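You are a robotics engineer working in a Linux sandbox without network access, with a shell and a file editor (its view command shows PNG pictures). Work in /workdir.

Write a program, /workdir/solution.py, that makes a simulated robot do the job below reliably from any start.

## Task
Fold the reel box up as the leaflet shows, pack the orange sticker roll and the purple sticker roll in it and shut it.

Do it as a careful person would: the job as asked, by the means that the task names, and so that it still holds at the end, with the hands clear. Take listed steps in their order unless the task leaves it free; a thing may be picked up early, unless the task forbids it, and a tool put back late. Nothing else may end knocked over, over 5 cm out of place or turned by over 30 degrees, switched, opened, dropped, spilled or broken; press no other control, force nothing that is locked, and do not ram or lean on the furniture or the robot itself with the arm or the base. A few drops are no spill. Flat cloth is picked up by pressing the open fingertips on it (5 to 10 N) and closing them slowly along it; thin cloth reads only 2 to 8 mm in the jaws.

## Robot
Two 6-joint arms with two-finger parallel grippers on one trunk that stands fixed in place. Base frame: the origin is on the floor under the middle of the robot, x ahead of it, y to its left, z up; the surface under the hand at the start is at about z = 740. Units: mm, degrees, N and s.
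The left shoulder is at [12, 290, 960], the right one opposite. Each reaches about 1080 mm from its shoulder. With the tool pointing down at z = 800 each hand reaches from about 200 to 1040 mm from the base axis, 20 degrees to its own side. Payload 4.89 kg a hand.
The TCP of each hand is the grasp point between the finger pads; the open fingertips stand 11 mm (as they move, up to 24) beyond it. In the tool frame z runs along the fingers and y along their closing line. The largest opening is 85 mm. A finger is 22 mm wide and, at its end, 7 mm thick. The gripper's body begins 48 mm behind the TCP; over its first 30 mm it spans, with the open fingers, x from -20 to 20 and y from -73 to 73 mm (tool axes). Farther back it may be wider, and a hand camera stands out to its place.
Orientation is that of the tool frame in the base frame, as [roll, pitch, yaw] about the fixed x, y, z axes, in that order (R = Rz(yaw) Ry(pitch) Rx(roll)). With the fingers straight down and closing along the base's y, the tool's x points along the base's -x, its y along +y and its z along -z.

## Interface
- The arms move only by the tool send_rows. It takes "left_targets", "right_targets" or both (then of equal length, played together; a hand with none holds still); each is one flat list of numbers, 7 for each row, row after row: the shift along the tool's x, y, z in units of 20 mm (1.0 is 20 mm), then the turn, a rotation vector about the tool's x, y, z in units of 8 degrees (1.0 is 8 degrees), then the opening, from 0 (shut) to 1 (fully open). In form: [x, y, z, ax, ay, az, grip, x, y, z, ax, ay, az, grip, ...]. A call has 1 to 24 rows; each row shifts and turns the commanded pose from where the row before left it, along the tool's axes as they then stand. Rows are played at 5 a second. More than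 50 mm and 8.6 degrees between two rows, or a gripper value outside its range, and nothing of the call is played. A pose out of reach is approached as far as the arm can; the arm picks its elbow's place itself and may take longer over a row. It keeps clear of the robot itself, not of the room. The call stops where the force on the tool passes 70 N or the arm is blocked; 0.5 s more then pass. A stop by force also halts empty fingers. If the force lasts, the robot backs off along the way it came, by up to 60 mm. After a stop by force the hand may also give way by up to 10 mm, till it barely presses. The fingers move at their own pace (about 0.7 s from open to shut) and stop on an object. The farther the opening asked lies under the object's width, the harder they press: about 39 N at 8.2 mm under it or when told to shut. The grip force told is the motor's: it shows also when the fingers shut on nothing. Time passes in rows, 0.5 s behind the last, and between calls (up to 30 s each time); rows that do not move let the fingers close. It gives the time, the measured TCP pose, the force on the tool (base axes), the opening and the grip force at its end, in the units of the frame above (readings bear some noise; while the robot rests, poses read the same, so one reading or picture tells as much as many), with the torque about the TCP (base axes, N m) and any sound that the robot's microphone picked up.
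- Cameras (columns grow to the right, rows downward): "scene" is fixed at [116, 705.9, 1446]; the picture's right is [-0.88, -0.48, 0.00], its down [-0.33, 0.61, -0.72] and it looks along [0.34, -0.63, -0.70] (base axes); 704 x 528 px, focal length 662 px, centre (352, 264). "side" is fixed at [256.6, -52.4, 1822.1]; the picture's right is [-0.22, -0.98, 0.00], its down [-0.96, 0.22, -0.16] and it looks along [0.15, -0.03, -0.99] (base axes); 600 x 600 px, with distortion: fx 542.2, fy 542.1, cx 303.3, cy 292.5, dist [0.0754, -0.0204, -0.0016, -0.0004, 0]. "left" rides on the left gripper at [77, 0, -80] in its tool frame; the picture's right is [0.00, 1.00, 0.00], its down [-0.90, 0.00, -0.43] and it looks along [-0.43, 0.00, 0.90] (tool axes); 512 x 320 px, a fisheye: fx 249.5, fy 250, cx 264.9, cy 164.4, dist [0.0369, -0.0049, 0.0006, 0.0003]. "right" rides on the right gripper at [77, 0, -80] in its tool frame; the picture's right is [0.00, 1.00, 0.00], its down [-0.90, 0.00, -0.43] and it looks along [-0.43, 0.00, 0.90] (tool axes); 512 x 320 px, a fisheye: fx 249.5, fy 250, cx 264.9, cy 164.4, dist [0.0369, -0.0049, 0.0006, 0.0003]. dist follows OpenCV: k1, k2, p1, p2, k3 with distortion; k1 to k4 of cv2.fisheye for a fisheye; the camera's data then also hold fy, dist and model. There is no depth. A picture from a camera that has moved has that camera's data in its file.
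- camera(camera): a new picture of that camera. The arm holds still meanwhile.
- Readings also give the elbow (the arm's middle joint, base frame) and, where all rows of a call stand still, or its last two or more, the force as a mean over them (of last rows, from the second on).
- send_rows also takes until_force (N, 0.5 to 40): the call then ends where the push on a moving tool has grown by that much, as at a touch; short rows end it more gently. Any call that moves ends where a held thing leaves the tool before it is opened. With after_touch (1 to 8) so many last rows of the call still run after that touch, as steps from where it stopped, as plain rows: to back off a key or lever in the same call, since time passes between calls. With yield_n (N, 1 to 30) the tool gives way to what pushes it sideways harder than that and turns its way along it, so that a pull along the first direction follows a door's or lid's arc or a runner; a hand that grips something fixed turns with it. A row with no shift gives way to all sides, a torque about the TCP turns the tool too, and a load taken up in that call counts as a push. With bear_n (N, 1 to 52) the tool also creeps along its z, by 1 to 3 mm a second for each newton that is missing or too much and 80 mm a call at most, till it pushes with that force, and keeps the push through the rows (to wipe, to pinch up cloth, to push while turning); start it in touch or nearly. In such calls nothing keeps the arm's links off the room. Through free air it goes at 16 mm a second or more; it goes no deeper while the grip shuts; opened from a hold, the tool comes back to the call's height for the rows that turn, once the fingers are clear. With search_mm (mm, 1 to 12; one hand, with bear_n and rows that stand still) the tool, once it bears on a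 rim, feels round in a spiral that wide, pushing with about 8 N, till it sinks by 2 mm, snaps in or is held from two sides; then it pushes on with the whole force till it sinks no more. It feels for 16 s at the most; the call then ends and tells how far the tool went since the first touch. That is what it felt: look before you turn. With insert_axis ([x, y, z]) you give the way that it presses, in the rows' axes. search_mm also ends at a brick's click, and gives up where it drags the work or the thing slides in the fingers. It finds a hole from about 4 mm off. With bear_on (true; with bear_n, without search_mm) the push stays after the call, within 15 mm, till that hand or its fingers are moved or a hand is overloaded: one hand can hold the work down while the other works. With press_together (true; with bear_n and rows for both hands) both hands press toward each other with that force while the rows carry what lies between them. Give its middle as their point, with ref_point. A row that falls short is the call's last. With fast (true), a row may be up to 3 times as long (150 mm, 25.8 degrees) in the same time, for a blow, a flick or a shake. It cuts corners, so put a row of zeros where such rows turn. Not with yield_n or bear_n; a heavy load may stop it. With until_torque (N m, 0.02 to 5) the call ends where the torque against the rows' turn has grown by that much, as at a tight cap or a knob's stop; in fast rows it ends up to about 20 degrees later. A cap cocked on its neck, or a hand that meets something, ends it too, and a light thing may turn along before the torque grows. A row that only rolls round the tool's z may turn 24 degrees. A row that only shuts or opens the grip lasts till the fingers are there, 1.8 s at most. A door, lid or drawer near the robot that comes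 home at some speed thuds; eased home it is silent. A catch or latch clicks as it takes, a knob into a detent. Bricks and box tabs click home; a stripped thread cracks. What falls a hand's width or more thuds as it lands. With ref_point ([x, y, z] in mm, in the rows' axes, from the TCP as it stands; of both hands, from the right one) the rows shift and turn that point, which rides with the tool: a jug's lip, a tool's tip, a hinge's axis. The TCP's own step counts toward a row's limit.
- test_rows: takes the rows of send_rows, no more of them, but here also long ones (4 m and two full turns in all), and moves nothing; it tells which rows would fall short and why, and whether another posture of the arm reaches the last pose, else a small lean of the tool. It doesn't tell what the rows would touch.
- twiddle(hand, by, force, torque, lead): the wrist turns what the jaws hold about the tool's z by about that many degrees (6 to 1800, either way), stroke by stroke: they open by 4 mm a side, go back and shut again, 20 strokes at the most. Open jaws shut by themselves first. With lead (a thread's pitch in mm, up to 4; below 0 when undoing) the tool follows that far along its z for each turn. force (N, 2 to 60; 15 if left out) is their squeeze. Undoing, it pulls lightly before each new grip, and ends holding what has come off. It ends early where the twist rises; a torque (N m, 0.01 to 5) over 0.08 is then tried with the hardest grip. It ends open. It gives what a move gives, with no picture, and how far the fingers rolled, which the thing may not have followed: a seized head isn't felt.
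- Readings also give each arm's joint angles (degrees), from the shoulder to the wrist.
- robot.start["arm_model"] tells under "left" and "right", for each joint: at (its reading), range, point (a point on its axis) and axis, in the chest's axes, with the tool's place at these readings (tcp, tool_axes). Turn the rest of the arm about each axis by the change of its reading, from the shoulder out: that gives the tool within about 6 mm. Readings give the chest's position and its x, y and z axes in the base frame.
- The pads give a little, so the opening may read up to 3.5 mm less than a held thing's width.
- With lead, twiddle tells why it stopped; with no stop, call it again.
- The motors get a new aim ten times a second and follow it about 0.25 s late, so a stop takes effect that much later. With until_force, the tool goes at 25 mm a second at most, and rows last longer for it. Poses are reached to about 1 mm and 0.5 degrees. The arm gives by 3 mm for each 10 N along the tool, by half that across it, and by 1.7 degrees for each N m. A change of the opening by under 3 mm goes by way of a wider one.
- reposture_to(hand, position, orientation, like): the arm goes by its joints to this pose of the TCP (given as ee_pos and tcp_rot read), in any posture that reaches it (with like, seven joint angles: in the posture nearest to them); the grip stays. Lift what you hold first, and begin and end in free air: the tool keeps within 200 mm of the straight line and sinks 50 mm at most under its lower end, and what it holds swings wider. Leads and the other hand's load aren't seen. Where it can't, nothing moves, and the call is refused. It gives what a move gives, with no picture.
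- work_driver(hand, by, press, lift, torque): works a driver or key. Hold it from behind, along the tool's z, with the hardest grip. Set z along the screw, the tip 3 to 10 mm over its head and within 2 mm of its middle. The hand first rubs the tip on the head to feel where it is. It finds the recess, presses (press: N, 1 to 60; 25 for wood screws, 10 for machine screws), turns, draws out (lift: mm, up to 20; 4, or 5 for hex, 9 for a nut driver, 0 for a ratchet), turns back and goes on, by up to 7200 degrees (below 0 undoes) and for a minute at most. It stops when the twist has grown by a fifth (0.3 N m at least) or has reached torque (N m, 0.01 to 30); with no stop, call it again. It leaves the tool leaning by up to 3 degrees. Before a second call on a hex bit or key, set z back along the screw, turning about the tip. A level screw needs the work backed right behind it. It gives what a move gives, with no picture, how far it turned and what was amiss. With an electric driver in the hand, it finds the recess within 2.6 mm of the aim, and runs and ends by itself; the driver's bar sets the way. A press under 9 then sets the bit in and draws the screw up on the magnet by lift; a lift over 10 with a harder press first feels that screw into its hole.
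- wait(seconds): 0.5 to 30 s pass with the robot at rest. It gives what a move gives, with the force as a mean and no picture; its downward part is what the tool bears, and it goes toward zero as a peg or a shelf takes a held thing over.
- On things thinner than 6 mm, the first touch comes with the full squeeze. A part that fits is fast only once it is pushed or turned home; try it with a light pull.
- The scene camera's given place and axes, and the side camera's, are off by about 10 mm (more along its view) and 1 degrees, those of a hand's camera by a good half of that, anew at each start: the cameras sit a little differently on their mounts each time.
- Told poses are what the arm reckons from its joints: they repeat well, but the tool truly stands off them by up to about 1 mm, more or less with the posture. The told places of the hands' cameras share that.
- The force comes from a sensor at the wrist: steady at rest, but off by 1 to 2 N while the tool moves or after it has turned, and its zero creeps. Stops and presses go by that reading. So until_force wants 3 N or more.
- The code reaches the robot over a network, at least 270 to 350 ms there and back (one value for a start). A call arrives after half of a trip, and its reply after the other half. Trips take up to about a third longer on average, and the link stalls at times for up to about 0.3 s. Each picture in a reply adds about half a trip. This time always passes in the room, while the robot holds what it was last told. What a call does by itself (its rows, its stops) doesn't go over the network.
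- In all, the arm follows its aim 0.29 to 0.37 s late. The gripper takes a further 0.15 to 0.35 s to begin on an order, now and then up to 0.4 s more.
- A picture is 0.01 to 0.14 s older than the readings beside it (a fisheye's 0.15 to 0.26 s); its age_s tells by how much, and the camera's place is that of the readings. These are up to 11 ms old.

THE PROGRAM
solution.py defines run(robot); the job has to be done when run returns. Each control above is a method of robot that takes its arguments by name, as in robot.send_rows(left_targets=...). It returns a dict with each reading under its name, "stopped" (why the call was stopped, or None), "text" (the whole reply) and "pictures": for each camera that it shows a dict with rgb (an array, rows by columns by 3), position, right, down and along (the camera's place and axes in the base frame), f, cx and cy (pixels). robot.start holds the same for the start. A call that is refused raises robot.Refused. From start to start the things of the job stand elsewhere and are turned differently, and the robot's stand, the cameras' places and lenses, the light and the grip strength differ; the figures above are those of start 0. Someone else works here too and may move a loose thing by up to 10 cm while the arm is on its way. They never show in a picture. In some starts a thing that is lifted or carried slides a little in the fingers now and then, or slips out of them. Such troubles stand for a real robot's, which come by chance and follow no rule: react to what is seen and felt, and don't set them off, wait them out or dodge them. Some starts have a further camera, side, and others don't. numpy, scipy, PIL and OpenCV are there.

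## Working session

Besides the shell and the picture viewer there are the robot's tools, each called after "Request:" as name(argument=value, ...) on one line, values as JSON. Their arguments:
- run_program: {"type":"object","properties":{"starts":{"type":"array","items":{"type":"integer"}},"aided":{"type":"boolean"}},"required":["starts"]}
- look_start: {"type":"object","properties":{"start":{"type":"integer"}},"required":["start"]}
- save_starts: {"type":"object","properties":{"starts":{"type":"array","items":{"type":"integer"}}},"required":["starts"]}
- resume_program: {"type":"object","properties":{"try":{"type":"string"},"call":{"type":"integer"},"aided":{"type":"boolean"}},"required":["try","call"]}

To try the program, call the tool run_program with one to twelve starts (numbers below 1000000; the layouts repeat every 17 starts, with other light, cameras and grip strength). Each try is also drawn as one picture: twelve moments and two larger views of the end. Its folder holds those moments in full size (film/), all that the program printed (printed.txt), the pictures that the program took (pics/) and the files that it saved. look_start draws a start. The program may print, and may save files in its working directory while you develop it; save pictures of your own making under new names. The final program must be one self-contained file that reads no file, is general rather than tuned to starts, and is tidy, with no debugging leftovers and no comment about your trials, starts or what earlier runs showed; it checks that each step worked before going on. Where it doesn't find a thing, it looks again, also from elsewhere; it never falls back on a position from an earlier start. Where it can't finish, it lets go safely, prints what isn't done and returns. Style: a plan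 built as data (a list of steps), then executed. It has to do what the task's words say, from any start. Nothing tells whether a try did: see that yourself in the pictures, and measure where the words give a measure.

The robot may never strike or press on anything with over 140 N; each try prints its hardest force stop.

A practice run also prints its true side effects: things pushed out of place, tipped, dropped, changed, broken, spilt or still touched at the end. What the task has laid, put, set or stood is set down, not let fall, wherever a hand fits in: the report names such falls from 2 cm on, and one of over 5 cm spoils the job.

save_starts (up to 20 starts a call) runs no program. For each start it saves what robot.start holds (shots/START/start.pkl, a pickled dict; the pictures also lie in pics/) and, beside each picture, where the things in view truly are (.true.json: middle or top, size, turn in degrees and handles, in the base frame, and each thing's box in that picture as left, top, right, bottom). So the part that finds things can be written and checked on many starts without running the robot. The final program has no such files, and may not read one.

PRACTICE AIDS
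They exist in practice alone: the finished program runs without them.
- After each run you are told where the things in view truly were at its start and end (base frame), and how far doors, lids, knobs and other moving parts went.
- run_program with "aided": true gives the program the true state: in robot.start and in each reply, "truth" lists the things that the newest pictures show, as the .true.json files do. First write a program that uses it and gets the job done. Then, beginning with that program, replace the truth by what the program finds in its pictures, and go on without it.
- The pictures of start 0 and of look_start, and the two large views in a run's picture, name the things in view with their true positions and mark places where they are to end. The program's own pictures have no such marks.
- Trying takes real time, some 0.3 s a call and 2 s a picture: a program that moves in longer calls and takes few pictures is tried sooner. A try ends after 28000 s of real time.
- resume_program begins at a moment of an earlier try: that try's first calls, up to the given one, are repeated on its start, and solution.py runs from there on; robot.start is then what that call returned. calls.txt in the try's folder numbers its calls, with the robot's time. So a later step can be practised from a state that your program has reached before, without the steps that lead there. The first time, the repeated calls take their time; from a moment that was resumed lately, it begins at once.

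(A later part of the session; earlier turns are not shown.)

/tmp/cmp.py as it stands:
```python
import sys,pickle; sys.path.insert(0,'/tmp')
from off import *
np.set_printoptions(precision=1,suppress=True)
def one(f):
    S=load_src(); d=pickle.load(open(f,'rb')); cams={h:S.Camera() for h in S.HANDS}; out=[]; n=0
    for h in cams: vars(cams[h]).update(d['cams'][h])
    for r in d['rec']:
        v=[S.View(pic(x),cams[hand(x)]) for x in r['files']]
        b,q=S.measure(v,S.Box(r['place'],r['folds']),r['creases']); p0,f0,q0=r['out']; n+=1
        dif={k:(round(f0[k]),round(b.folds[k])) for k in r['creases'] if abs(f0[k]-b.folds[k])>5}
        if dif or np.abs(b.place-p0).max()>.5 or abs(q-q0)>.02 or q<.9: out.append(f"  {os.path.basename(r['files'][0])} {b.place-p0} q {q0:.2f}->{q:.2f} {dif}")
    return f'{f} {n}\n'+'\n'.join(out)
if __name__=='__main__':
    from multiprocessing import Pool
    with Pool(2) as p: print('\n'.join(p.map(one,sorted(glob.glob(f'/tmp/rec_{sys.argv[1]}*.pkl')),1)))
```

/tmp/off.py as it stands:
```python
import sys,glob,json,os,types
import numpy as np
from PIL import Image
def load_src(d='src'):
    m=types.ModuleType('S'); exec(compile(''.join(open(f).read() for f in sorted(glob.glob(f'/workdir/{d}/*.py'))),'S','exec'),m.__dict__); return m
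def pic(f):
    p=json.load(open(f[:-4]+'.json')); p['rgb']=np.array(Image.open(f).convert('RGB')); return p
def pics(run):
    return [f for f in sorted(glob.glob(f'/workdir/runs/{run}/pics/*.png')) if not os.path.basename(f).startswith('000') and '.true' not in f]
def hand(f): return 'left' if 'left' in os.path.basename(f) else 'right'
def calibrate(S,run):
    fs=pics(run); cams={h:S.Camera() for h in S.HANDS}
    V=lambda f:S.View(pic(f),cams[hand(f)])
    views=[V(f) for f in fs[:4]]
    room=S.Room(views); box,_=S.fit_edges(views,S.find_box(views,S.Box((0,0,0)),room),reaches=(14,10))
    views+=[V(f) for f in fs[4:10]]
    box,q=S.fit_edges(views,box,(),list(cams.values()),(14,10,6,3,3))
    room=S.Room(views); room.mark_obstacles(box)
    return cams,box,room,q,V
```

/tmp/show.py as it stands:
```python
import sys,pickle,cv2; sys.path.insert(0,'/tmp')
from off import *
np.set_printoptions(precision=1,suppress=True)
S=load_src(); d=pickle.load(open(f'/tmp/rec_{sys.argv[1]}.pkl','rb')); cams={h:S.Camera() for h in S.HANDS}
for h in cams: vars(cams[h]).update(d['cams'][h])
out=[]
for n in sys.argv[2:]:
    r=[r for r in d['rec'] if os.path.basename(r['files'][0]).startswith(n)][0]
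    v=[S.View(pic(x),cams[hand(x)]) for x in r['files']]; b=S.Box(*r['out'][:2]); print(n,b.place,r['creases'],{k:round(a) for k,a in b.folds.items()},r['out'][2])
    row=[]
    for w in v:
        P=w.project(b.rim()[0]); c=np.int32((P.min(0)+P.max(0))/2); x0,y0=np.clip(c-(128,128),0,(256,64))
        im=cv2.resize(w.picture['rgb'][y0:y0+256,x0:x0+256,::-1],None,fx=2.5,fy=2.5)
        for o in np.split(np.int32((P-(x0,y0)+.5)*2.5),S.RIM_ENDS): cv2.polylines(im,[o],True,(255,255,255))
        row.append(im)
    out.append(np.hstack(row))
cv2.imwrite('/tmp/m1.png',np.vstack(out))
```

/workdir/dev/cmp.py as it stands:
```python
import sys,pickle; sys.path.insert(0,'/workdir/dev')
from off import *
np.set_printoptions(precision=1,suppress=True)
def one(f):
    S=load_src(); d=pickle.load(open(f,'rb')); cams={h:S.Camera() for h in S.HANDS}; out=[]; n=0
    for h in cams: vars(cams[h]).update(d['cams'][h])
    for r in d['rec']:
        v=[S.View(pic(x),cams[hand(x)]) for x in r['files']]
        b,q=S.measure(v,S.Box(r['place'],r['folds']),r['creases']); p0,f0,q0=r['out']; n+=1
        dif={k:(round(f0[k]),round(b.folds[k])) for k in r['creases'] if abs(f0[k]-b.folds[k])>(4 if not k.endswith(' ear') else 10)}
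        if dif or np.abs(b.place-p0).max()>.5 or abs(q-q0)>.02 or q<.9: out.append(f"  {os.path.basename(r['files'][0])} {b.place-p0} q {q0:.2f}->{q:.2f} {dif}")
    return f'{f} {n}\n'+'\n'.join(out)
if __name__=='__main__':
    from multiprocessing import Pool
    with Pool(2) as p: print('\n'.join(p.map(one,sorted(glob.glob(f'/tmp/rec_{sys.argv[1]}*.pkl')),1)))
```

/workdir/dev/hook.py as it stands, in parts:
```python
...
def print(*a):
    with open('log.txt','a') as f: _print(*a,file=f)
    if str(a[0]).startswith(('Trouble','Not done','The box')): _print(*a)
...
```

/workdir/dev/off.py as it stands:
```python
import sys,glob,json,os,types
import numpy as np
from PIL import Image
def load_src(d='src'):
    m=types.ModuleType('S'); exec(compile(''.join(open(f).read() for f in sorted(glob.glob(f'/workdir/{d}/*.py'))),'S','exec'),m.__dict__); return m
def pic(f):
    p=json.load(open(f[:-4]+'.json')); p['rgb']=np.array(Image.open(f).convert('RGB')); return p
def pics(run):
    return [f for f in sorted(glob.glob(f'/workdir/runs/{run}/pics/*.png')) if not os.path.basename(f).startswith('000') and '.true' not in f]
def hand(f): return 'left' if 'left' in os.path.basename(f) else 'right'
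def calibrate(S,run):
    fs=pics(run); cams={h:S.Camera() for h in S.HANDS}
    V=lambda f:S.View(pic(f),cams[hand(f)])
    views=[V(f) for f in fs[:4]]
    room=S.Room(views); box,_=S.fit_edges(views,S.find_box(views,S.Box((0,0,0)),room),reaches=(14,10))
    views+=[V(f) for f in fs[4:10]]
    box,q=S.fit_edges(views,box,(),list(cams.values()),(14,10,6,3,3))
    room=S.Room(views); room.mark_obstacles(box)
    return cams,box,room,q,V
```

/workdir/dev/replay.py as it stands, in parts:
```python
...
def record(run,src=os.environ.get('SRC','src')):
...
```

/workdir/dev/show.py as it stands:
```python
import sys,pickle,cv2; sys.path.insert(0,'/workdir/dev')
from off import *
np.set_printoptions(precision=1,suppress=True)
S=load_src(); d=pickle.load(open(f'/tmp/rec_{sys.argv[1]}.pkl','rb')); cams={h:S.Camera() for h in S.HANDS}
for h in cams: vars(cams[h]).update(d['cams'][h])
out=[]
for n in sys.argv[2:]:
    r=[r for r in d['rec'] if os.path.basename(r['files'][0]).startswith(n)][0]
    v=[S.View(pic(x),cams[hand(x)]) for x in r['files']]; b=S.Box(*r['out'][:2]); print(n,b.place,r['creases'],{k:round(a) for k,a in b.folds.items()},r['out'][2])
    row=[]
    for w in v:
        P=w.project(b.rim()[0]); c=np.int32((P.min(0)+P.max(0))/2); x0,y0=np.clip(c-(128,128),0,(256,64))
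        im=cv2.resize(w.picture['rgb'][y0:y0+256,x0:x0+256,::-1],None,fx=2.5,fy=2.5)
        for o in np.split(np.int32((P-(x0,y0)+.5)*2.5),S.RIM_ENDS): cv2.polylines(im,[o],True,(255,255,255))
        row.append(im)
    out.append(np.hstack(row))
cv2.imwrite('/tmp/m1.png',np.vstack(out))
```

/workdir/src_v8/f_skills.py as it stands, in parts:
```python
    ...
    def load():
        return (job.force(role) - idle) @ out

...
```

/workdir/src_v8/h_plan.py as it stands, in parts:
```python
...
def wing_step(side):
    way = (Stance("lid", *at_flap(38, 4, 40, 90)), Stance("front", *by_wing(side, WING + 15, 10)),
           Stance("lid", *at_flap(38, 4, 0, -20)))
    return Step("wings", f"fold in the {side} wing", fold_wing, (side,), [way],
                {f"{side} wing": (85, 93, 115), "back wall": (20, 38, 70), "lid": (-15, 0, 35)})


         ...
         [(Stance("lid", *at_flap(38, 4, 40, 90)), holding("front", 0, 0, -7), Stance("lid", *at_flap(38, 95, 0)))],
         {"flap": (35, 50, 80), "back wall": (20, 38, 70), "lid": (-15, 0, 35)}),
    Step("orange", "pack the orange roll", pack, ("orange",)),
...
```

```bash
cd /workdir && sed -i 's/__main__.:$/__main__'"'"':/' dev/replay.py && time python3 -c "
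import sys; sys.path.insert(0,'dev')
import replay
replay.record('092_start615')
import pickle,os
d=pickle.load(open('/tmp/rec_092_start615.pkl','rb'))
for r in d['rec'][-14:]:
    print(os.path.basename(r['files'][0]), r['creases'], {k:round(r['folds'][k]) for k in r['creases']}, '->', {k:round(r['out'][1][k],1) for k in ('back wall','lid','flap','far wing','near wing')}, r['out'][0].round(1), round(r['out'][2],2))
"
```

```text
092_start615 Trouble with 'fold in the far wing': the lid stands at -15 degrees
092_start615 Trouble with 'fold in the far wing': the lid stands at -16 degrees
092_start615 Trouble with 'fold in the far wing': the lid stands at -16 degrees
092_start615 Trouble with 'fold in the far wing': the lid stands at -17 degrees
092_start615 Trouble with 'fold in the far wing': the lid stands at -17 degrees
092_start615 Not done: fold in the far wing; fold in the flap; pack the orange roll; pack the purple roll; see that both rolls lie well in the box; shut the lid
282_left.png ['back wall', 'lid', 'flap'] {'back wall': 38, 'lid': 0, 'flap': 0} -> {'back wall': np.float64(41.1), 'lid': np.float64(-0.8), 'flap': np.float64(9.2), 'far wing': 0.0, 'near wing': 0.0} [513.4 260.4  -2.3] 0.99
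302_left.png ['near wing', 'back wall', 'lid'] {'near wing': 93, 'back wall': 38, 'lid': 0} -> {'back wall': np.float64(43.3), 'lid': np.float64(-3.9), 'flap': np.float64(9.2), 'far wing': 0.0, 'near wing': np.int64(100)} [515.9 259.9  -1.4] 0.99
318_left.png [] {} -> {'back wall': np.float64(43.3), 'lid': np.float64(-3.9), 'flap': np.float64(9.2), 'far wing': 0.0, 'near wing': np.int64(100)} [496.6 240.2  -6.3] 0.99
337_left.png ['far wing', 'back wall', 'lid'] {'far wing': 93, 'back wall': 38, 'lid': 0} -> {'back wall': np.float64(51.9), 'lid': np.float64(-15.3), 'flap': np.float64(9.2), 'far wing': np.int64(94), 'near wing': np.int64(100)} [495.3 239.2  -6.7] 0.99
341_left.png ['far wing', 'back wall', 'lid'] {'far wing': 94, 'back wall': 52, 'lid': -15} -> {'back wall': np.float64(53.6), 'lid': np.float64(-17.4), 'flap': np.float64(9.2), 'far wing': np.int64(94), 'near wing': np.int64(100)} [495.4 239.5  -6.7] 0.99
360_left.png ['far wing', 'back wall', 'lid'] {'far wing': 93, 'back wall': 38, 'lid': 0} -> {'back wall': np.float64(51.2), 'lid': np.float64(-15.7), 'flap': np.float64(9.2), 'far wing': np.int64(92), 'near wing': np.int64(100)} [495.3 235.   -6.5] 0.99
364_left.png ['far wing', 'back wall', 'lid'] {'far wing': 92, 'back wall': 51, 'lid': -16} -> {'back wall': np.float64(53.0), 'lid': np.float64(-18.1), 'flap': np.float64(9.2), 'far wing': np.int64(94), 'near wing': np.int64(100)} [495.2 235.   -6.6] 0.99
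380_left.png [] {} -> {'back wall': np.float64(53.0), 'lid': np.float64(-18.1), 'flap': np.float64(9.2), 'far wing': np.int64(94), 'near wing': np.int64(100)} [485.3 225.  -11.2] 0.98
399_left.png ['far wing', 'back wall', 'lid'] {'far wing': 93, 'back wall': 38, 'lid': 0} -> {'back wall': np.float64(50.8), 'lid': np.float64(-16.3), 'flap': np.float64(9.2), 'far wing': np.int64(96), 'near wing': np.int64(100)} [484.6 220.3 -11.3] 0.99
403_left.png ['far wing', 'back wall', 'lid'] {'far wing': 96, 'back wall': 51, 'lid': -16} -> {'back wall': np.float64(52.4), 'lid': np.float64(-18.4), 'flap': np.float64(9.2), 'far wing': np.int64(96), 'near wing': np.int64(100)} [484.6 220.5 -11.3] 0.99
422_left.png ['far wing', 'back wall', 'lid'] {'far wing': 93, 'back wall': 38, 'lid': 0} -> {'back wall': np.float64(50.5), 'lid': np.float64(-16.8), 'flap': np.float64(9.2), 'far wing': np.int64(96), 'near wing': np.int64(100)} [484.4 217.4 -11.3] 0.99
426_left.png ['far wing', 'back wall', 'lid'] {'far wing': 96, 'back wall': 51, 'lid': -17} -> {'back wall': np.float64(51.5), 'lid': np.float64(-18.0), 'flap': np.float64(9.2), 'far wing': np.int64(96), 'near wing': np.int64(100)} [484.4 217.6 -11.3] 0.99
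442_left.png [] {} -> {'back wall': np.float64(51.5), 'lid': np.float64(-18.0), 'flap': np.float64(9.2), 'far wing': np.int64(96), 'near wing': np.int64(100)} [474.7 208.3 -11.3] 0.99
461_left.png ['far wing', 'back wall', 'lid'] {'far wing': 93, 'back wall': 38, 'lid': 0} -> {'back wall': np.float64(50.8), 'lid': np.float64(-17.4), 'flap': np.float64(9.2), 'far wing': np.int64(96), 'near wing': np.int64(100)} [474.6 207.5 -11.3] 0.99
real	0m25.407s
user	0m24.082s
sys	0m1.791s
```

```bash
cd /workdir && python3 dev/show.py 092_start615 302 337
```

```text
302 [515.9 259.9  -1.4] ['near wing', 'back wall', 'lid'] {'base': 0, 'front wall': 87, 'wall top': 89, 'inner wall': 90, 'back wall': 43, 'lid': -4, 'flap': 9, 'far side': 92, 'far front ear': 92, 'far back ear': 90, 'far wing': 0, 'near side': 92, 'near front ear': 90, 'near back ear': 90, 'near wing': 100} 0.9889380530973452
337 [495.3 239.2  -6.7] ['far wing', 'back wall', 'lid'] {'base': 0, 'front wall': 87, 'wall top': 89, 'inner wall': 90, 'back wall': 52, 'lid': -15, 'flap': 9, 'far side': 92, 'far front ear': 92, 'far back ear': 90, 'far wing': 94, 'near side': 92, 'near front ear': 90, 'near back ear': 90, 'near wing': 100} 0.9882903981264637
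```

View /tmp/m1.png

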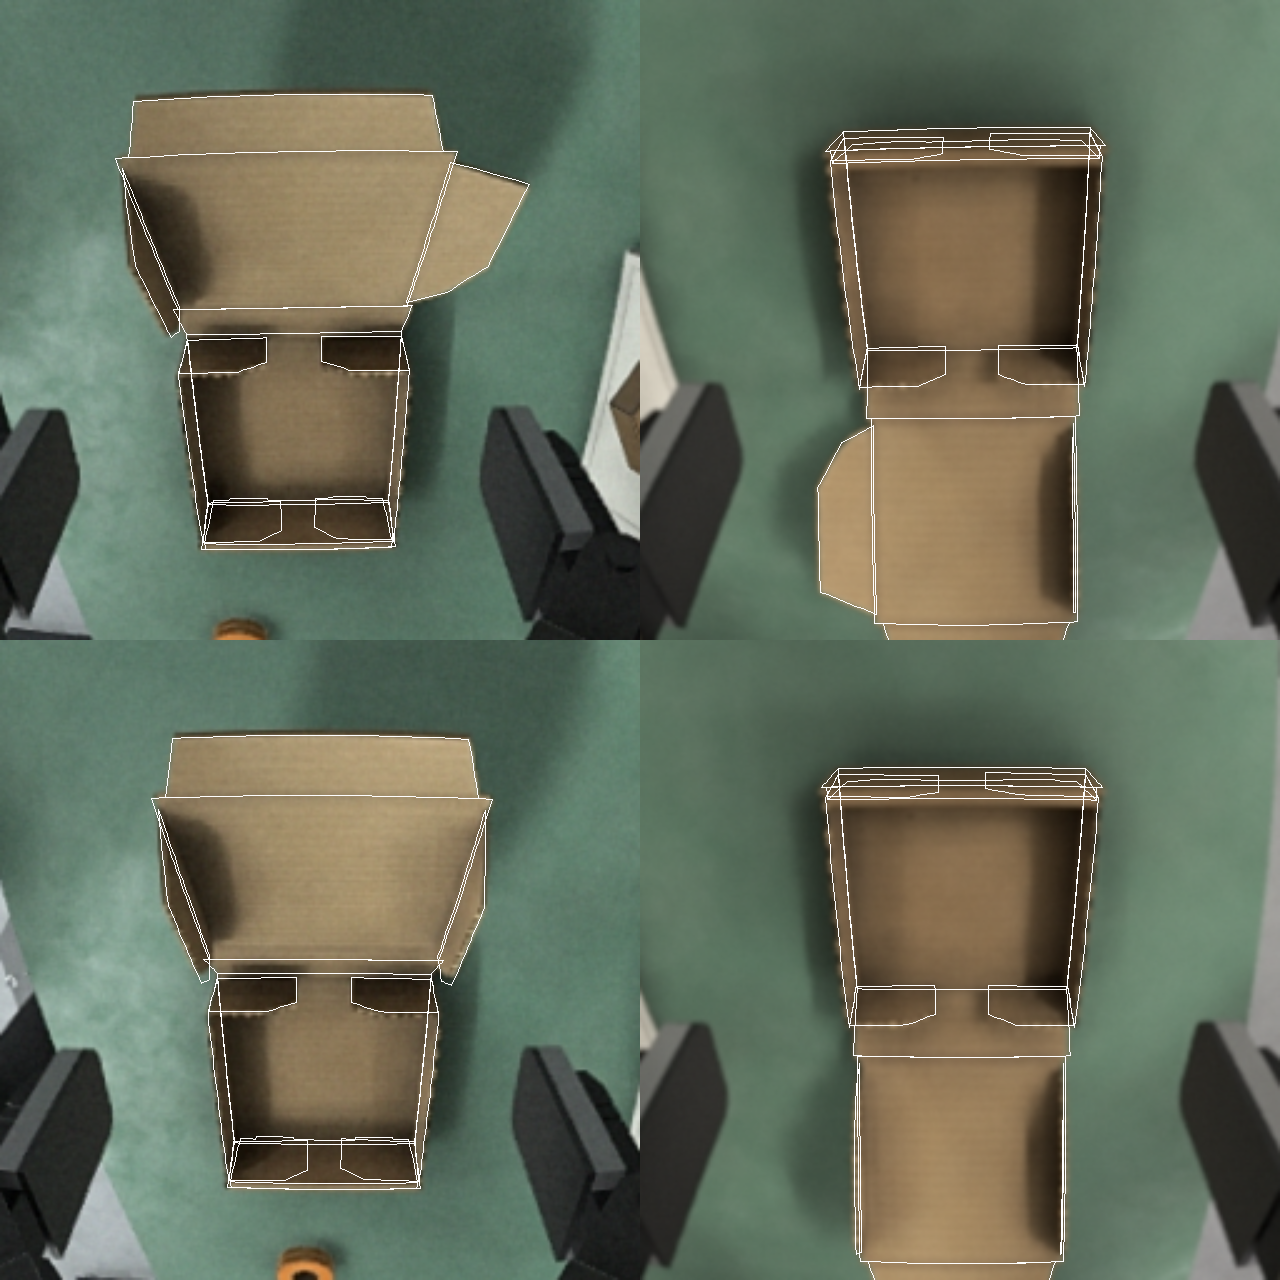

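```bash
cd /workdir && ls /tmp/rec_* | wc -l; nproc; (timeout 400 python3 dev/replay.py 092 > /tmp/replay092.txt 2>&1); cat /tmp/replay092.txt | cut -c1-150; python3 -c "
import pickle,os,glob
for f in sorted(glob.glob('/tmp/rec_*.pkl')):
    d=pickle.load(open(f,'rb'))
    print(f[9:-4], '  '.join('%s %.0f/%.0f'%(r['creases'][0][:6],r['out'][1]['back wall'],r['out'][1]['lid']) for r in d['rec'] if 'lid' in r['creases']))
"
```

```text
23
2
092_start516 The box is folded, packed and shut.
092_start613 The box is folded, packed and shut.
092_start615 Trouble with 'fold in the far wing': the lid stands at -15 degrees
092_start615 Trouble with 'fold in the far wing': the lid stands at -16 degrees
092_start615 Trouble with 'fold in the far wing': the lid stands at -16 degrees
092_start615 Trouble with 'fold in the far wing': the lid stands at -17 degrees
092_start615 Trouble with 'fold in the far wing': the lid stands at -17 degrees
092_start615 Not done: fold in the far wing; fold in the flap; pack the orange roll; pack the purple roll; see that both rolls lie well in the box; sh
092_start618 The box is folded, packed and shut.
092_start620 The box is folded, packed and shut.
079_start204 back w 20/-3  back w 40/-0  near w 42/-3  far wi 44/-7  flap 42/-3  back w 86/88
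079_start205 back w 18/-2  back w 39/1  far wi 40/-2  near w 43/-7  flap 41/-4  back w 88/88
079_start206 back w 18/-4  back w 39/0  far wi 42/-5  near w 43/-8  near w 45/-10  near w 42/-8  near w 43/-9  near w 40/-6  flap 33/2  back w 87/88
079_start207 back w 20/-1  back w 38/1  near w 40/-1  far wi 42/-5  flap 39/-2  back w 87/88
079_start208 back w 18/-1  back w 39/1  far wi 41/-2  near w 42/-3  flap 39/0  back w 88/87
079_start209 back w 20/-3  back w 40/-1  far wi 42/-4  near w 44/-7  flap 41/-2  back w 87/87
079_start210 back w 18/-1  back w 39/1  far wi 39/-0  near w 42/-5  flap 42/-6  back w 87/88
079_start211 back w 18/-2  back w 40/0  far wi 41/-3  near w 44/-8  flap 40/-2  back w 87/88
079_start212 back w 20/-3  back w 40/-1  near w 41/-3  far wi 42/-4  flap 37/1  back w 87/88
079_start213 back w 17/-2  back w 39/0  far wi 40/-3  near w 44/-8  flap 39/-4  back w 88/88
079_start215 back w 19/-3  back w 40/0  far wi 40/-1  near w 44/-6  flap 41/-3  back w 87/88
079_start216 back w 18/-2  back w 39/1  far wi 40/-2  near w 42/-7  flap 40/-4  back w 88/87
083_start301 back w 18/-3  back w 39/-0  far wi 42/-4  near w 44/-8  flap 41/-4  back w 87/88
083_start302 back w 20/-3  back w 41/-0  far wi 41/-2  near w 42/-3  flap 40/-1  back w 88/87
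083_start303 back w 18/-1  back w 39/1  near w 41/-2  far wi 43/-5  flap 40/-2  back w 88/88
083_start304 back w 18/-1  back w 39/1  far wi 41/-1  near w 42/-3  flap 42/-5  back w 88/88
083_start305 back w 19/-3  back w 40/0  far wi 42/-3  near w 43/-5  flap 42/-3  back w 88/87
083_start308 back w 19/-4  back w 40/-0  far wi 44/-6  near w 46/-9  flap 41/-3  back w 87/88
083_start310 back w 15/-3  back w 40/-1  far wi 42/-5  near w 44/-8  flap 38/0  back w 87/88
083_start312 back w 18/-2  back w 40/1  far wi 41/-2  near w 44/-5  flap 44/-6  flap 44/-6  flap 43/-8
083_start314 back w 20/-3  back w 40/-1  near w 41/-3  far wi 41/-4  flap 38/-0  back w 87/87
083_start316 back w 1/-1
092_start516 back w 18/-0  back w 39/1  far wi 40/-1  near w 49/-13  flap 42/-3  back w 86/88
092_start612 back w 19/-3  back w 39/0  near w 41/-2  far wi 43/-6  flap 36/2  back w 87/88
092_start613 back w 20/-4  back w 41/-1  far wi 42/-2  near w 42/-4  flap 42/-3  back w 87/87
092_start614 back w 15/-1  back w 37/2  far wi 41/-6  near w 41/-7  flap 36/-1  back w 87/88
092_start615 back w 20/-5  back w 41/-1  near w 43/-4  far wi 52/-15  far wi 54/-17  far wi 51/-16  far wi 53/-18  far wi 51/-16  far wi 52/-18  far wi 51/-17  far wi 51/-18  far wi 51/-17
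092_start616 back w 20/-4  back w 40/0  far wi 42/-4  near w 43/-5  flap 37/2  back w 87/88
092_start617 back w 18/-3  back w 39/0  far wi 41/-3  near w 43/-7  flap 36/2  back w 87/88
092_start618 back w 18/-2  back w 38/2  far wi 40/-0  near w 43/-5  flap 47/-10  back w 87/88
092_start619 back w 17/-2  back w 39/0  far wi 40/-2  near w 41/-3  flap 34/6  back w 88/87
092_start620 back w 19/-2  back w 39/-0  near w 41/-3  far wi 43/-7  flap 42/-6  back w 87/88
092_start622 back w 17/-2  back w 39/1  far wi 41/-3  near w 43/-6  flap 38/-1  back w 88/88
092_start626 back w 19/-4  back w 40/-0  near w 42/-3  far wi 45/-7  flap 40/-2  back w 87/88
```

```bash
cd /workdir && python3 - <<'E'
import re
p='src/h_plan.py'; s=open(p).read()
s=s.replace('''{f"{side} wing": (85, 93, 115), "back wall": (20, 38, 70), "lid": (-15, 0, 35)})''','''{f"{side} wing": (85, 93, 115), "back wall": (20, 38, 70)})''')
s=s.replace('''{"flap": (35, 50, 80), "back wall": (20, 38, 70), "lid": (-15, 0, 35)}),''','''{"flap": (35, 50, 80), "back wall": (20, 38, 70)}),''')
open(p,'w').write(s)
E
diff -r src src_v8; cat > dev/ranges.py <<'E'
import pickle,os,glob,sys,collections
import numpy as np
R=collections.defaultdict(list)
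for f in sorted(glob.glob(f'/tmp/rec_{sys.argv[1]}*.pkl')):
    for r in pickle.load(open(f,'rb'))['rec']:
        if not r['creases']: continue
        key=tuple((c.replace('far ','').replace('near ',''),round(r['folds'][c])) for c in r['creases'])
        R[key].append([r['out'][1][c] for c in r['creases']]+[100*r['out'][2]])
for k,v in R.items():
    v=np.array(v,float)
    if len(v)>3: print(len(v),'  '.join(f'{c}({e}) {a:.0f}..{m:.0f}..{b:.0f}' for (c,e),a,m,b in zip(k+(('q',0),),v.min(0),np.median(v,0),v.max(0))))
E
python3 dev/ranges.py 0; (timeout 500 python3 -u dev/replay.py 09 > /tmp/replay092.txt 2>&1); cut -c1-150 /tmp/replay092.txt; python3 dev/ranges.py 09
```

```text
diff -r src/h_plan.py src_v8/h_plan.py
54c54
<                 {f"{side} wing": (85, 93, 115), "back wall": (20, 38, 70)})
---
>                 {f"{side} wing": (85, 93, 115), "back wall": (20, 38, 70), "lid": (-15, 0, 35)})
82c82
<          {"flap": (35, 50, 80), "back wall": (20, 38, 70)}),
---
>          {"flap": (35, 50, 80), "back wall": (20, 38, 70), "lid": (-15, 0, 35)}),
68 side(91) 95..95..96  front ear(-35) -44..-42..-39  back ear(-35) -44..-42..-39  q(0) 98..99..99
68 front ear(90) 87..91..132  side(86) 82..86..92  q(0) 98..99..99
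68 back ear(90) 85..92..98  side(86) 84..87..88  q(0) 98..99..99
68 side(91) 91..92..93  q(0) 98..99..99
34 front wall(22) 22..24..29  q(0) 77..99..99
34 front wall(52) 49..51..54  wall top(40) 27..29..32  inner wall(5) 12..15..17  q(0) 92..99..99
35 front wall(90) 87..89..90  wall top(90) 45..90..91  inner wall(90) 81..90..100  q(0) 98..99..99
34 back wall(18) 1..18..20  lid(-3) -5..-3..-0  q(0) 98..99..99
33 back wall(38) 37..39..41  lid(0) -1..0..2  flap(0) 8..9..12  q(0) 98..99..99
72 wing(93) 81..96..100  back wall(38) 39..42..52  lid(0) -17..-5..-0  q(0) 98..99..99
33 flap(50) 43..51..103  back wall(38) 33..40..47  lid(0) -10..-2..6  q(0) 99..99..99
31 back wall(89) 86..87..88  lid(93) 87..88..88  flap(87) 88..89..91  q(0) 99..99..99
090_start407 stopped IndexError('list index out of range')
090_start405 stopped RuntimeError('out of step at /workdir/runs/090_start405/pics/111_left.png')
090_start408 stopped IndexError('list index out of range')
090_start410 stopped IndexError('list index out of range')
090_start412 stopped IndexError('list index out of range')
090_start414 stopped IndexError('list index out of range')
091_start510 The box is folded, packed and shut.
091_start511 The box is folded, packed and shut.
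091_start513 The box is folded, packed and shut.
091_start512 The box is folded, packed and shut.
091_start514 Trouble with 'fold in the near front ear': the near front ear stands at 54 degrees
091_start514 The box is folded, packed and shut.
091_start515 The box is folded, packed and shut.
091_start519 The box is folded, packed and shut.
091_start516 stopped RuntimeError('out of step at /workdir/runs/091_start516/pics/394_left.png')
091_start522 The box is folded, packed and shut.
091_start521 The box is folded, packed and shut.
091_start523 The box is folded, packed and shut.
091_start526 The box is folded, packed and shut.
092_start516 The box is folded, packed and shut.
092_start612 The box is folded, packed and shut.
092_start613 The box is folded, packed and shut.
092_start614 The box is folded, packed and shut.
092_start615 stopped RuntimeError('out of step at /workdir/runs/092_start615/pics/342_right.png')
092_start616 The box is folded, packed and shut.
092_start617 The box is folded, packed and shut.
092_start618 The box is folded, packed and shut.
092_start619 The box is folded, packed and shut.
092_start622 The box is folded, packed and shut.
092_start620 The box is folded, packed and shut.
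092_start626 The box is folded, packed and shut.
59 side(91) 95..95..96  front ear(-35) -44..-42..-39  back ear(-35) -44..-42..-39  q(0) 99..99..99
49 front ear(90) 54..92..96  side(86) 85..86..92  q(0) 99..99..99
48 back ear(90) 88..94..98  side(86) 84..86..88  q(0) 99..99..99
48 side(91) 91..92..93  q(0) 99..99..99
24 front wall(22) 22..25..29  q(0) 98..99..99
24 front wall(52) 49..51..54  wall top(40) 27..29..34  inner wall(5) 8..15..17  q(0) 98..99..99
24 front wall(90) 87..89..90  wall top(90) 89..91..91  inner wall(90) 90..90..90  q(0) 99..99..99
24 back wall(18) 13..18..20  lid(-3) -5..-3..-0  q(0) 99..99..99
24 back wall(38) 37..40..41  lid(0) -1..0..2  flap(0) 9..10..13  q(0) 98..99..99
48 wing(93) 90..96..98  back wall(38) 33..39..41  q(0) 98..99..99
23 flap(50) 40..51..52  back wall(38) 33..38..40  q(0) 99..99..99
22 back wall(89) 86..87..88  lid(93) 87..88..88  flap(87) 66..89..91  q(0) 99..99..99
```

```bash
cd /workdir && cat src/g_pack.py src/d_room.py
```

```text
# ----------------------------------------------------------------------- packing

GRASP_OPENING, GRASP_HEIGHT, LOW_CARRY, HIGH_CARRY = 76, 4, 32, 70
ROLL_LIMITS, KEPT_FREE = (34, 18), (-28, -12)


def roll_pose(spot, height, azimuth, lean, opening):
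    """The pose that holds a roll at spot with the fingertips at that height over the table."""
    side = np.array([*cs(azimuth), 0])
    along = DOWN - side * np.tan(np.radians(lean))
    tip = np.array([*spot, TABLE + height]) + side * (GRASP_HEIGHT - ROLL_HEIGHT / 2) * np.tan(np.radians(lean))
    return tool_pose(tip, along, side, 2 * ROLL_RADIUS)._replace(opening=opening)


def choose_grasp(job, colour):
    """The hand, azimuth and lean that leave the fingers and the hand most room at a roll."""
    spot, rim = job.rolls[colour], job.box.rim()[0]
    others = [other for name, other in job.rolls.items() if name != colour]
    lean = 12 if look_up(job.room.clear, spot) < 130 else 0
    fingers = [(x, y, 15) for x in (-11, 11) for y in (-50, 50)]
    body = [(0, -73, -50), (0, 73, -50), (100, -30, -80), (100, 30, -80), (-70, -30, -85), (-70, 30, -85)]

    def merit(grasp):
        hand, azimuth = grasp
        pose = roll_pose(spot, GRASP_HEIGHT, azimuth, lean, GRASP_OPENING)
        low, high = (pose.place + np.array(points) @ pose.axes.T for points in (fingers, body))
        gaps = [25, look_up(job.room.clear, np.vstack([low, high])).min(),
                np.linalg.norm(np.vstack([low, high])[:, None] - rim, axis=2).min(),
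                *(np.linalg.norm(low[:, :2] - other, axis=1).min() - ROLL_RADIUS for other in others)]
        reach = reach_margin(hand, np.array([*spot, TABLE + HOVER]), pose.axes[:, 2])
        return (min(gaps) + 2 * min(reach, 12) - abs(azimuth - 180) / 40
                - np.linalg.norm(spot - SHOULDER[hand]) / 100 - 10 * job.tried[colour, hand])

    return *max(((hand, azimuth) for hand in HANDS for azimuth in range(105, 256, 15)), key=merit), lean


def seek_roll(job, colour):
    if colour not in job.rolls and not any(colour in job.note_rolls(job.survey(rows)) for rows in SURVEYS):
        raise Trouble(f"the {colour} roll is not in sight")


def spot_in_box(job, colour):
    return job.box.local(np.array([*job.rolls[colour], TABLE]))[:2]


def free_spot(taken):
    """The spot on the box's floor that is clearest of a roll at taken, the wings and the flap; and by how much."""
    spots = np.mgrid[-34:35, -18:19].reshape(2, -1).T
    gaps = np.minimum(np.min(ROLL_LIMITS - np.abs(spots), axis=1),
                      np.linalg.norm(spots - taken, axis=1) - 2 * ROLL_RADIUS)
    return spots[np.argmax(gaps)], gaps.max()


def stowed(job, colour):
    """Whether a roll is seen in the box, out of the lid's way and leaving room for one that is still to come."""
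    if colour not in job.rolls:
        return False
    spot = spot_in_box(job, colour)
    return np.all(np.abs(spot) < np.add(ROLL_LIMITS, (2, 17))) and (job.packed - {colour} or free_spot(spot)[1] > 2)


def pick_roll(job, colour):
    """Hover over a roll, following it till it is seen to lie under the hand, then grip it."""
    arms = job.arms

    def pose(height, opening):
        return roll_pose(spot, height, azimuth, lean, opening)

    def lies_under(*heights):
        if not arms.travel({hand: [pose(height, GRASP_OPENING) for height in heights]}):
            raise Trouble(f"the {colour} roll is out of reach")
        del job.rolls[colour]
        if colour not in job.note_rolls(job.views([hand])):
            job.tried[colour, hand] += 1
            raise Trouble(f"the {colour} roll is not seen under the hand")
        return np.linalg.norm(job.rolls[colour] - spot) < 15

    for _ in range(3):
        spot, (hand, azimuth, lean) = job.rolls[colour], choose_grasp(job, colour)
        role = "lid" if hand == job.box.hands["lid"] else "front"
        job.rise(280)
        job.stand_aside(OTHER[role], (spot[1], job.box.place[1]))
        if lies_under(280, 150):
            spot = job.rolls[colour]
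            if lies_under(60):
                break
    else:
        raise Trouble(f"the {colour} roll does not stay in its place")
    spot = job.rolls.pop(colour)
    if arms.move({hand: [pose(55, GRASP_OPENING), pose(GRASP_HEIGHT, GRASP_OPENING)]}, until_force=6):
        raise Trouble("something lies under a finger")
    arms.move({hand: [pose(GRASP_HEIGHT, 0)] * 7})
    if abs(arms.width(hand) - 2 * ROLL_RADIUS) > 7:
        raise Trouble(f"the fingers have missed the {colour} roll")
    return role, spot, azimuth, lean


def carry_path(start, goal):
    """Spots and heights that lead from start round the lid and over a wall to goal (box frame)."""
    x, y = start
    path = [(x, y, LOW_CARRY if max(abs(x), abs(y)) > 140 else HIGH_CARRY)]
    if y > 50 and np.hypot(x, y) > 80:
        x = np.copysign(max(abs(x), 170), x)
        path += [(x, y, LOW_CARRY), (x, 0, LOW_CARRY)]
        y = 0
    scale = min(140 / max(abs(x), abs(y), 1), 1)
    return path + [(x * scale, y * scale, path[-1][2]), (x * scale, y * scale, HIGH_CARRY), (*goal, HIGH_CARRY)]


def carry_in(job, colour, goal):
    """Carry a roll low to the box and set it down on the box's floor."""
    role, spot, azimuth, lean = pick_roll(job, colour)
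    arms, box, hand = job.arms, job.box, job.box.hands[role]
    square = np.degrees(np.arctan2(*(box.axes @ TO_ROBOT)[1::-1]))

    def pose(x, y, height, heading=square):
        return roll_pose(box.point((x, y, 0))[:2], height, heading, lean, 0)

    path = carry_path(box.local(np.array([*spot, TABLE]))[:2], goal)
    floor = GRASP_HEIGHT + 2 * HALF_CARD
    arms.move({hand: [pose(*point, azimuth) for point in path[:-1]] + [pose(*path[-1])]}, step=25, swing=6)
    arms.wait(0.5)
    try:
        if arms.astray(hand):
            raise Trouble("the box is out of reach")
        job.glance(role)
        if arms.move({hand: [pose(*goal, floor + 14)]}, until_force=5):
            raise Trouble(f"the {colour} roll meets something in the box")
    except Trouble:
        arms.move({hand: [pose(*goal, HIGH_CARRY)] + [pose(*point[:2], HIGH_CARRY, azimuth)
                                                      for point in path[-2::-1]]}, step=25)
        raise
    arms.move({hand: [pose(*goal, floor - 2)]}, step=2, until_force=4)
    arms.move({hand: [arms.shifted(hand, opening=2 * ROLL_RADIUS + 10)] * 5})
    job.rise(150, [hand])


def draw_roll(job, colour, goal):
    """Dip a corner of the shut fingers into the core of a roll in the box, and draw the roll to goal."""
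    start = spot_in_box(job, colour)
    way = np.append(unit(goal - start), 0)
    worker = max((Stance(role, (*(start - 5 * way[:2]), 32), DOWN - 0.36 * way, way * np.copysign(1, -way[0]))
                  for role in OTHER), key=lambda stance: job.stance_margin(job.box.place[None], stance))
    arms, hand = job.arms, job.box.hands[worker.role]
    job.stand_aside(OTHER[worker.role], [job.box.place[1]])
    job.take_stances([worker])
    arms.move({hand: [arms.shifted(hand, (0, 0, -18))]}, step=2, until_force=3)
    arms.move({hand: [arms.shifted(hand, job.box.axes @ (*(goal - start), 1))]}, step=4)
    job.rise(150, [hand])


def pack(job, *colours):
    """Put these rolls into the box, unless they are seen to lie well in it already."""
    for colour in colours:
        seek_roll(job, colour)
        if not stowed(job, colour):
            job.packed.discard(colour)
            bring = draw_roll if np.abs(spot_in_box(job, colour)).max() < SIDE_X - ROLL_RADIUS / 2 else carry_in
            bring(job, colour, free_spot(spot_in_box(job, *job.packed) if job.packed else KEPT_FREE)[0])
            job.look()
            if not stowed(job, colour):
                raise Trouble(f"the {colour} roll does not lie well in the box")
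        job.packed.add(colour)


# -------------------------------------------------------------------------- room

CELL, CORNER = 3.0, np.array([100.0, -800.0])
GRID = np.stack([*np.meshgrid(np.arange(CORNER[0], 1300, CELL), np.arange(CORNER[1], 1000, CELL),
                              indexing="ij"), np.full((400, 600), TABLE)], axis=-1)
TABLE_THICKNESS, ROLL_RADIUS, ROLL_HEIGHT = 30.0, 27.0, 20.0


def disc(radius):
    return cv2.getStructuringElement(cv2.MORPH_ELLIPSE, (2 * round(radius / CELL) + 1,) * 2)


def on_grid(mask, pixels):
    return np.uint8(sample(mask.astype(np.float32), pixels) > 0.5)


def blobs(mask):
    """The outer contours of a mask's patches, the largest first."""
    contours, _ = cv2.findContours(mask, cv2.RETR_EXTERNAL, cv2.CHAIN_APPROX_NONE)
    return sorted(contours, key=cv2.contourArea, reverse=True)


def middle(contour):
    moments = cv2.moments(contour)
    return CORNER + CELL * np.array([moments["m01"], moments["m10"]]) / moments["m00"]


def distance_to(mask):
    return cv2.distanceTransform(np.uint8(mask == 0), cv2.DIST_L2, 5) * CELL


def look_up(field, points):
    cell = np.int32(np.round((points[..., :2] - CORNER) / CELL))
    return field[np.clip(cell[..., 0], 0, field.shape[0] - 1), np.clip(cell[..., 1], 0, field.shape[1] - 1)]


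class Room:
    """A map of the table top: how far each place is from its edge and from what stands on it."""

    def __init__(self, views):
        bare, solid, card, rolls = np.zeros((4, *GRID.shape[:2]), np.uint8)
        for view in views:
            pixels = view.project(GRID)
            green = cv2.morphologyEx(on_grid(view.table, pixels), cv2.MORPH_OPEN, disc(6))
            bare |= green
            solid |= green & on_grid(view.table, view.project(GRID - (0, 0, TABLE_THICKNESS)))
            card |= on_grid(view.card, pixels)
            rolls |= on_grid(view.rolls["orange"] | view.rolls["purple"], pixels)
        patches = [patch for patch in blobs(solid) if cv2.contourArea(patch) * CELL ** 2 > 10000]
        if not patches:
            raise Trouble("the table is not in sight")
        self.top = cv2.fillConvexPoly(np.zeros_like(bare), cv2.convexHull(np.vstack(patches)), 1)
        self.card = cv2.morphologyEx(card & self.top & (1 - bare), cv2.MORPH_OPEN, disc(20))
        self.unknown = self.top & (1 - bare) & (1 - cv2.dilate(rolls, disc(15)))
        self.inside = distance_to(1 - self.top) - distance_to(self.top)
        self.clear = None

    def mark_obstacles(self, box):
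        """Whatever hides the table, apart from the box and the rolls, is an obstacle."""
        covered = np.zeros_like(self.top)
        for outline in np.split((box.rim()[0][:, 1::-1] - CORNER[::-1]) / CELL, RIM_ENDS):
            cv2.fillPoly(covered, [np.int32(outline)], 1)
        hidden = self.unknown & (1 - cv2.dilate(covered, disc(9)))
        self.clear = distance_to(cv2.morphologyEx(hidden, cv2.MORPH_OPEN, disc(15)))


def find_roll(views, colour, room):
    """The middle of the roll of that colour, from the view that shows it best, or None."""
    found = []
    for view in views:
        mask = on_grid(view.rolls[colour], view.project(GRID + (0, 0, 0.85 * ROLL_HEIGHT)))
        for blob in blobs(cv2.morphologyEx(mask, cv2.MORPH_CLOSE, disc(6)))[:6]:
            hull = cv2.convexHull(blob)
            size = np.sqrt(cv2.contourArea(hull) / np.pi) * CELL
            roundness = size / (cv2.minEnclosingCircle(hull)[1] * CELL)
            if 0.75 < size / ROLL_RADIUS < 1.4 and roundness > 0.7 and look_up(room.inside, middle(hull)) > 0:
                found.append((roundness, middle(hull)))
    return max(found, key=lambda entry: entry[0])[1] if found else None


def find_box(views, box, room, turned=180):
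    """The place at which the box, folded as it is and turned by that much at most, best covers the card."""
    patches = blobs(room.card)
    if not patches:
        raise Trouble("no card is in sight")
    centre = box.at((0, 0, 0)).rim()[0].mean(axis=0)

    def placed(values):
        return box.at((*(values[:2] - (turn((0, 0, 1), values[2]) @ centre)[:2]), values[2]))

    def score(values):
        return overlap(views, placed(values))

    starts = sorted(((*middle(patches[0]), box.place[2] + yaw) for yaw in range(-turned, turned, 15)), key=score)[-6:]
    return placed(max((climb(score, start, (24, 24, 8)) for start in starts), key=lambda found: found[1])[0])
```

```bash
cd /workdir && python3 - <<'E'
import pickle,os,glob
for f in sorted(glob.glob('/tmp/rec_*.pkl')):
    for r in pickle.load(open(f,'rb'))['rec']:
        o=r['out'][1]; c=r['creases']
        if c and ((c[0]=='flap' and not 45<o['flap']<60) or ('wall top' in c and r['folds']['wall top']==90 and o['wall top']<80) or ('wing' in c[0] and o[c[0]]<90) or ('ear' in c[0] and not 84<o[c[0]]<100) or (len(c)==3 and c[2]=='flap' and r['folds']['flap']>80 and o['flap']<80) or r['out'][2]<0.95):
            print(f[9:-4],os.path.basename(r['files'][0]),{k:round(o[k]) for k in c},round(r['out'][2],2))
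E
timeout 500 python3 dev/cmp.py 083_start312;  timeout 500 python3 dev/cmp.py 079_start206; cat build.py | head -40
```

```text
079_start206 220_left.png {'front wall': 23} 0.77
079_start206 220_left.png {'front wall': 23} 0.77
079_start206 234_left.png {'front wall': 50, 'wall top': 30, 'inner wall': 15} 0.92
079_start206 234_left.png {'front wall': 71, 'wall top': -4, 'inner wall': -6} 0.84
079_start206 335_left.png {'near wing': 81, 'back wall': 43, 'lid': -8} 0.98
079_start206 339_left.png {'near wing': 81, 'back wall': 45, 'lid': -10} 0.98
079_start206 359_left.png {'near wing': 81, 'back wall': 42, 'lid': -8} 0.98
079_start206 363_left.png {'near wing': 87, 'back wall': 43, 'lid': -9} 0.98
079_start213 351_left.png {'flap': 45, 'back wall': 39, 'lid': -4} 0.99
083_start304 122_left.png {'near front ear': 132, 'near side': 86} 0.99
083_start312 353_left.png {'flap': 101, 'back wall': 44, 'lid': -6} 0.99
083_start312 357_left.png {'flap': 104, 'back wall': 44, 'lid': -6} 0.99
083_start312 372_left.png {'flap': 103, 'back wall': 43, 'lid': -8} 0.99
083_start314 251_left.png {'front wall': 88, 'wall top': 45, 'inner wall': 81} 0.99
091_start510 367_left.png {'flap': 41, 'back wall': 37} 0.99
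091_start512 357_left.png {'flap': 43, 'back wall': 37} 0.99
091_start514 173_left.png {'near front ear': 54, 'near side': 92} 0.99
091_start514 177_left.png {'near front ear': 54, 'near side': 92} 0.99
091_start519 353_left.png {'flap': 45, 'back wall': 36} 0.99
091_start523 428_left.png {'back wall': 88, 'lid': 88, 'flap': 66} 0.99
092_start618 355_left.png {'flap': 40, 'back wall': 38} 0.99
092_start622 353_left.png {'flap': 42, 'back wall': 37} 0.99
/tmp/rec_083_start312.pkl 19
  353_left.png [0. 0. 0.] q 0.99->0.99 {'flap': (101, 52)}
  357_left.png [0. 0. 0.] q 0.99->0.99 {'flap': (104, 96)}
  372_left.png [-0.  0.  0.] q 0.99->0.99 {'flap': (103, 51)}
/tmp/rec_079_start206.pkl 24
  108_left.png [0. 0. 0.] q 0.99->0.99 {'near front ear': (91, 54)}
  220_left.png [0. 0. 0.] q 0.77->0.77 {}
  220_left.png [0. 0. 0.] q 0.77->0.77 {}
  234_left.png [-0.  0. -0.] q 0.84->0.85 {}
  335_left.png [0. 0. 0.] q 0.98->0.98 {'near wing': (81, 94)}
  339_left.png [0. 0. 0.] q 0.98->0.98 {'near wing': (81, 94)}
  359_left.png [0. 0. 0.] q 0.98->0.98 {'near wing': (81, 94)}
  363_left.png [0. 0. 0.] q 0.98->0.98 {'near wing': (87, 96)}
import sys,glob,base64,zlib,py_compile
# build.py final | dev [stop] | resume RUN CALL [stop] ; extra files after --
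a=sys.argv[1:]; extra=a[a.index('--')+1:] if '--' in a else []; a=a[:a.index('--')] if '--' in a else a
s=''.join(open(f).read() for f in sorted(glob.glob('src/*.py')))
if a[0]!='final':
    res=None; call=0
    if a[0]=='resume':
        call=int(a[2]); res=base64.b64encode(zlib.compress(open(glob.glob(f'runs/{a[1]}*/state_{call}.pkl')[0],'rb').read())).decode(); a=a[2:]
    s+=f'\nRESUME={res!r}\nCALL0={call}\nSTOP={a[1] if len(a)>1 else 0}\n'+open('dev/hook.py').read()+''.join(open(f).read() for f in extra)
open('solution.py','w').write(s); py_compile.compile('solution.py',doraise=True); print(len(s.split('\n')),'lines')
```

```bash
cd /workdir && sed -i 's/{"flap": (35, 50, 80), "back wall": (20, 38, 70)}/{"flap": (30, 50, 80), "back wall": (20, 38, 70)}/' src/h_plan.py && python3 build.py final && cp solution.py dev/final_v9.py && rm -rf src_v9 && cp -r src src_v9 && diff dev/final_v8.py solution.py
```

```text
1468 lines
1406c1406
<                 {f"{side} wing": (85, 93, 115), "back wall": (20, 38, 70), "lid": (-15, 0, 35)})
---
>                 {f"{side} wing": (85, 93, 115), "back wall": (20, 38, 70)})
1434c1434
<          {"flap": (35, 50, 80), "back wall": (20, 38, 70), "lid": (-15, 0, 35)}),
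---
>          {"flap": (30, 50, 80), "back wall": (20, 38, 70)}),
```

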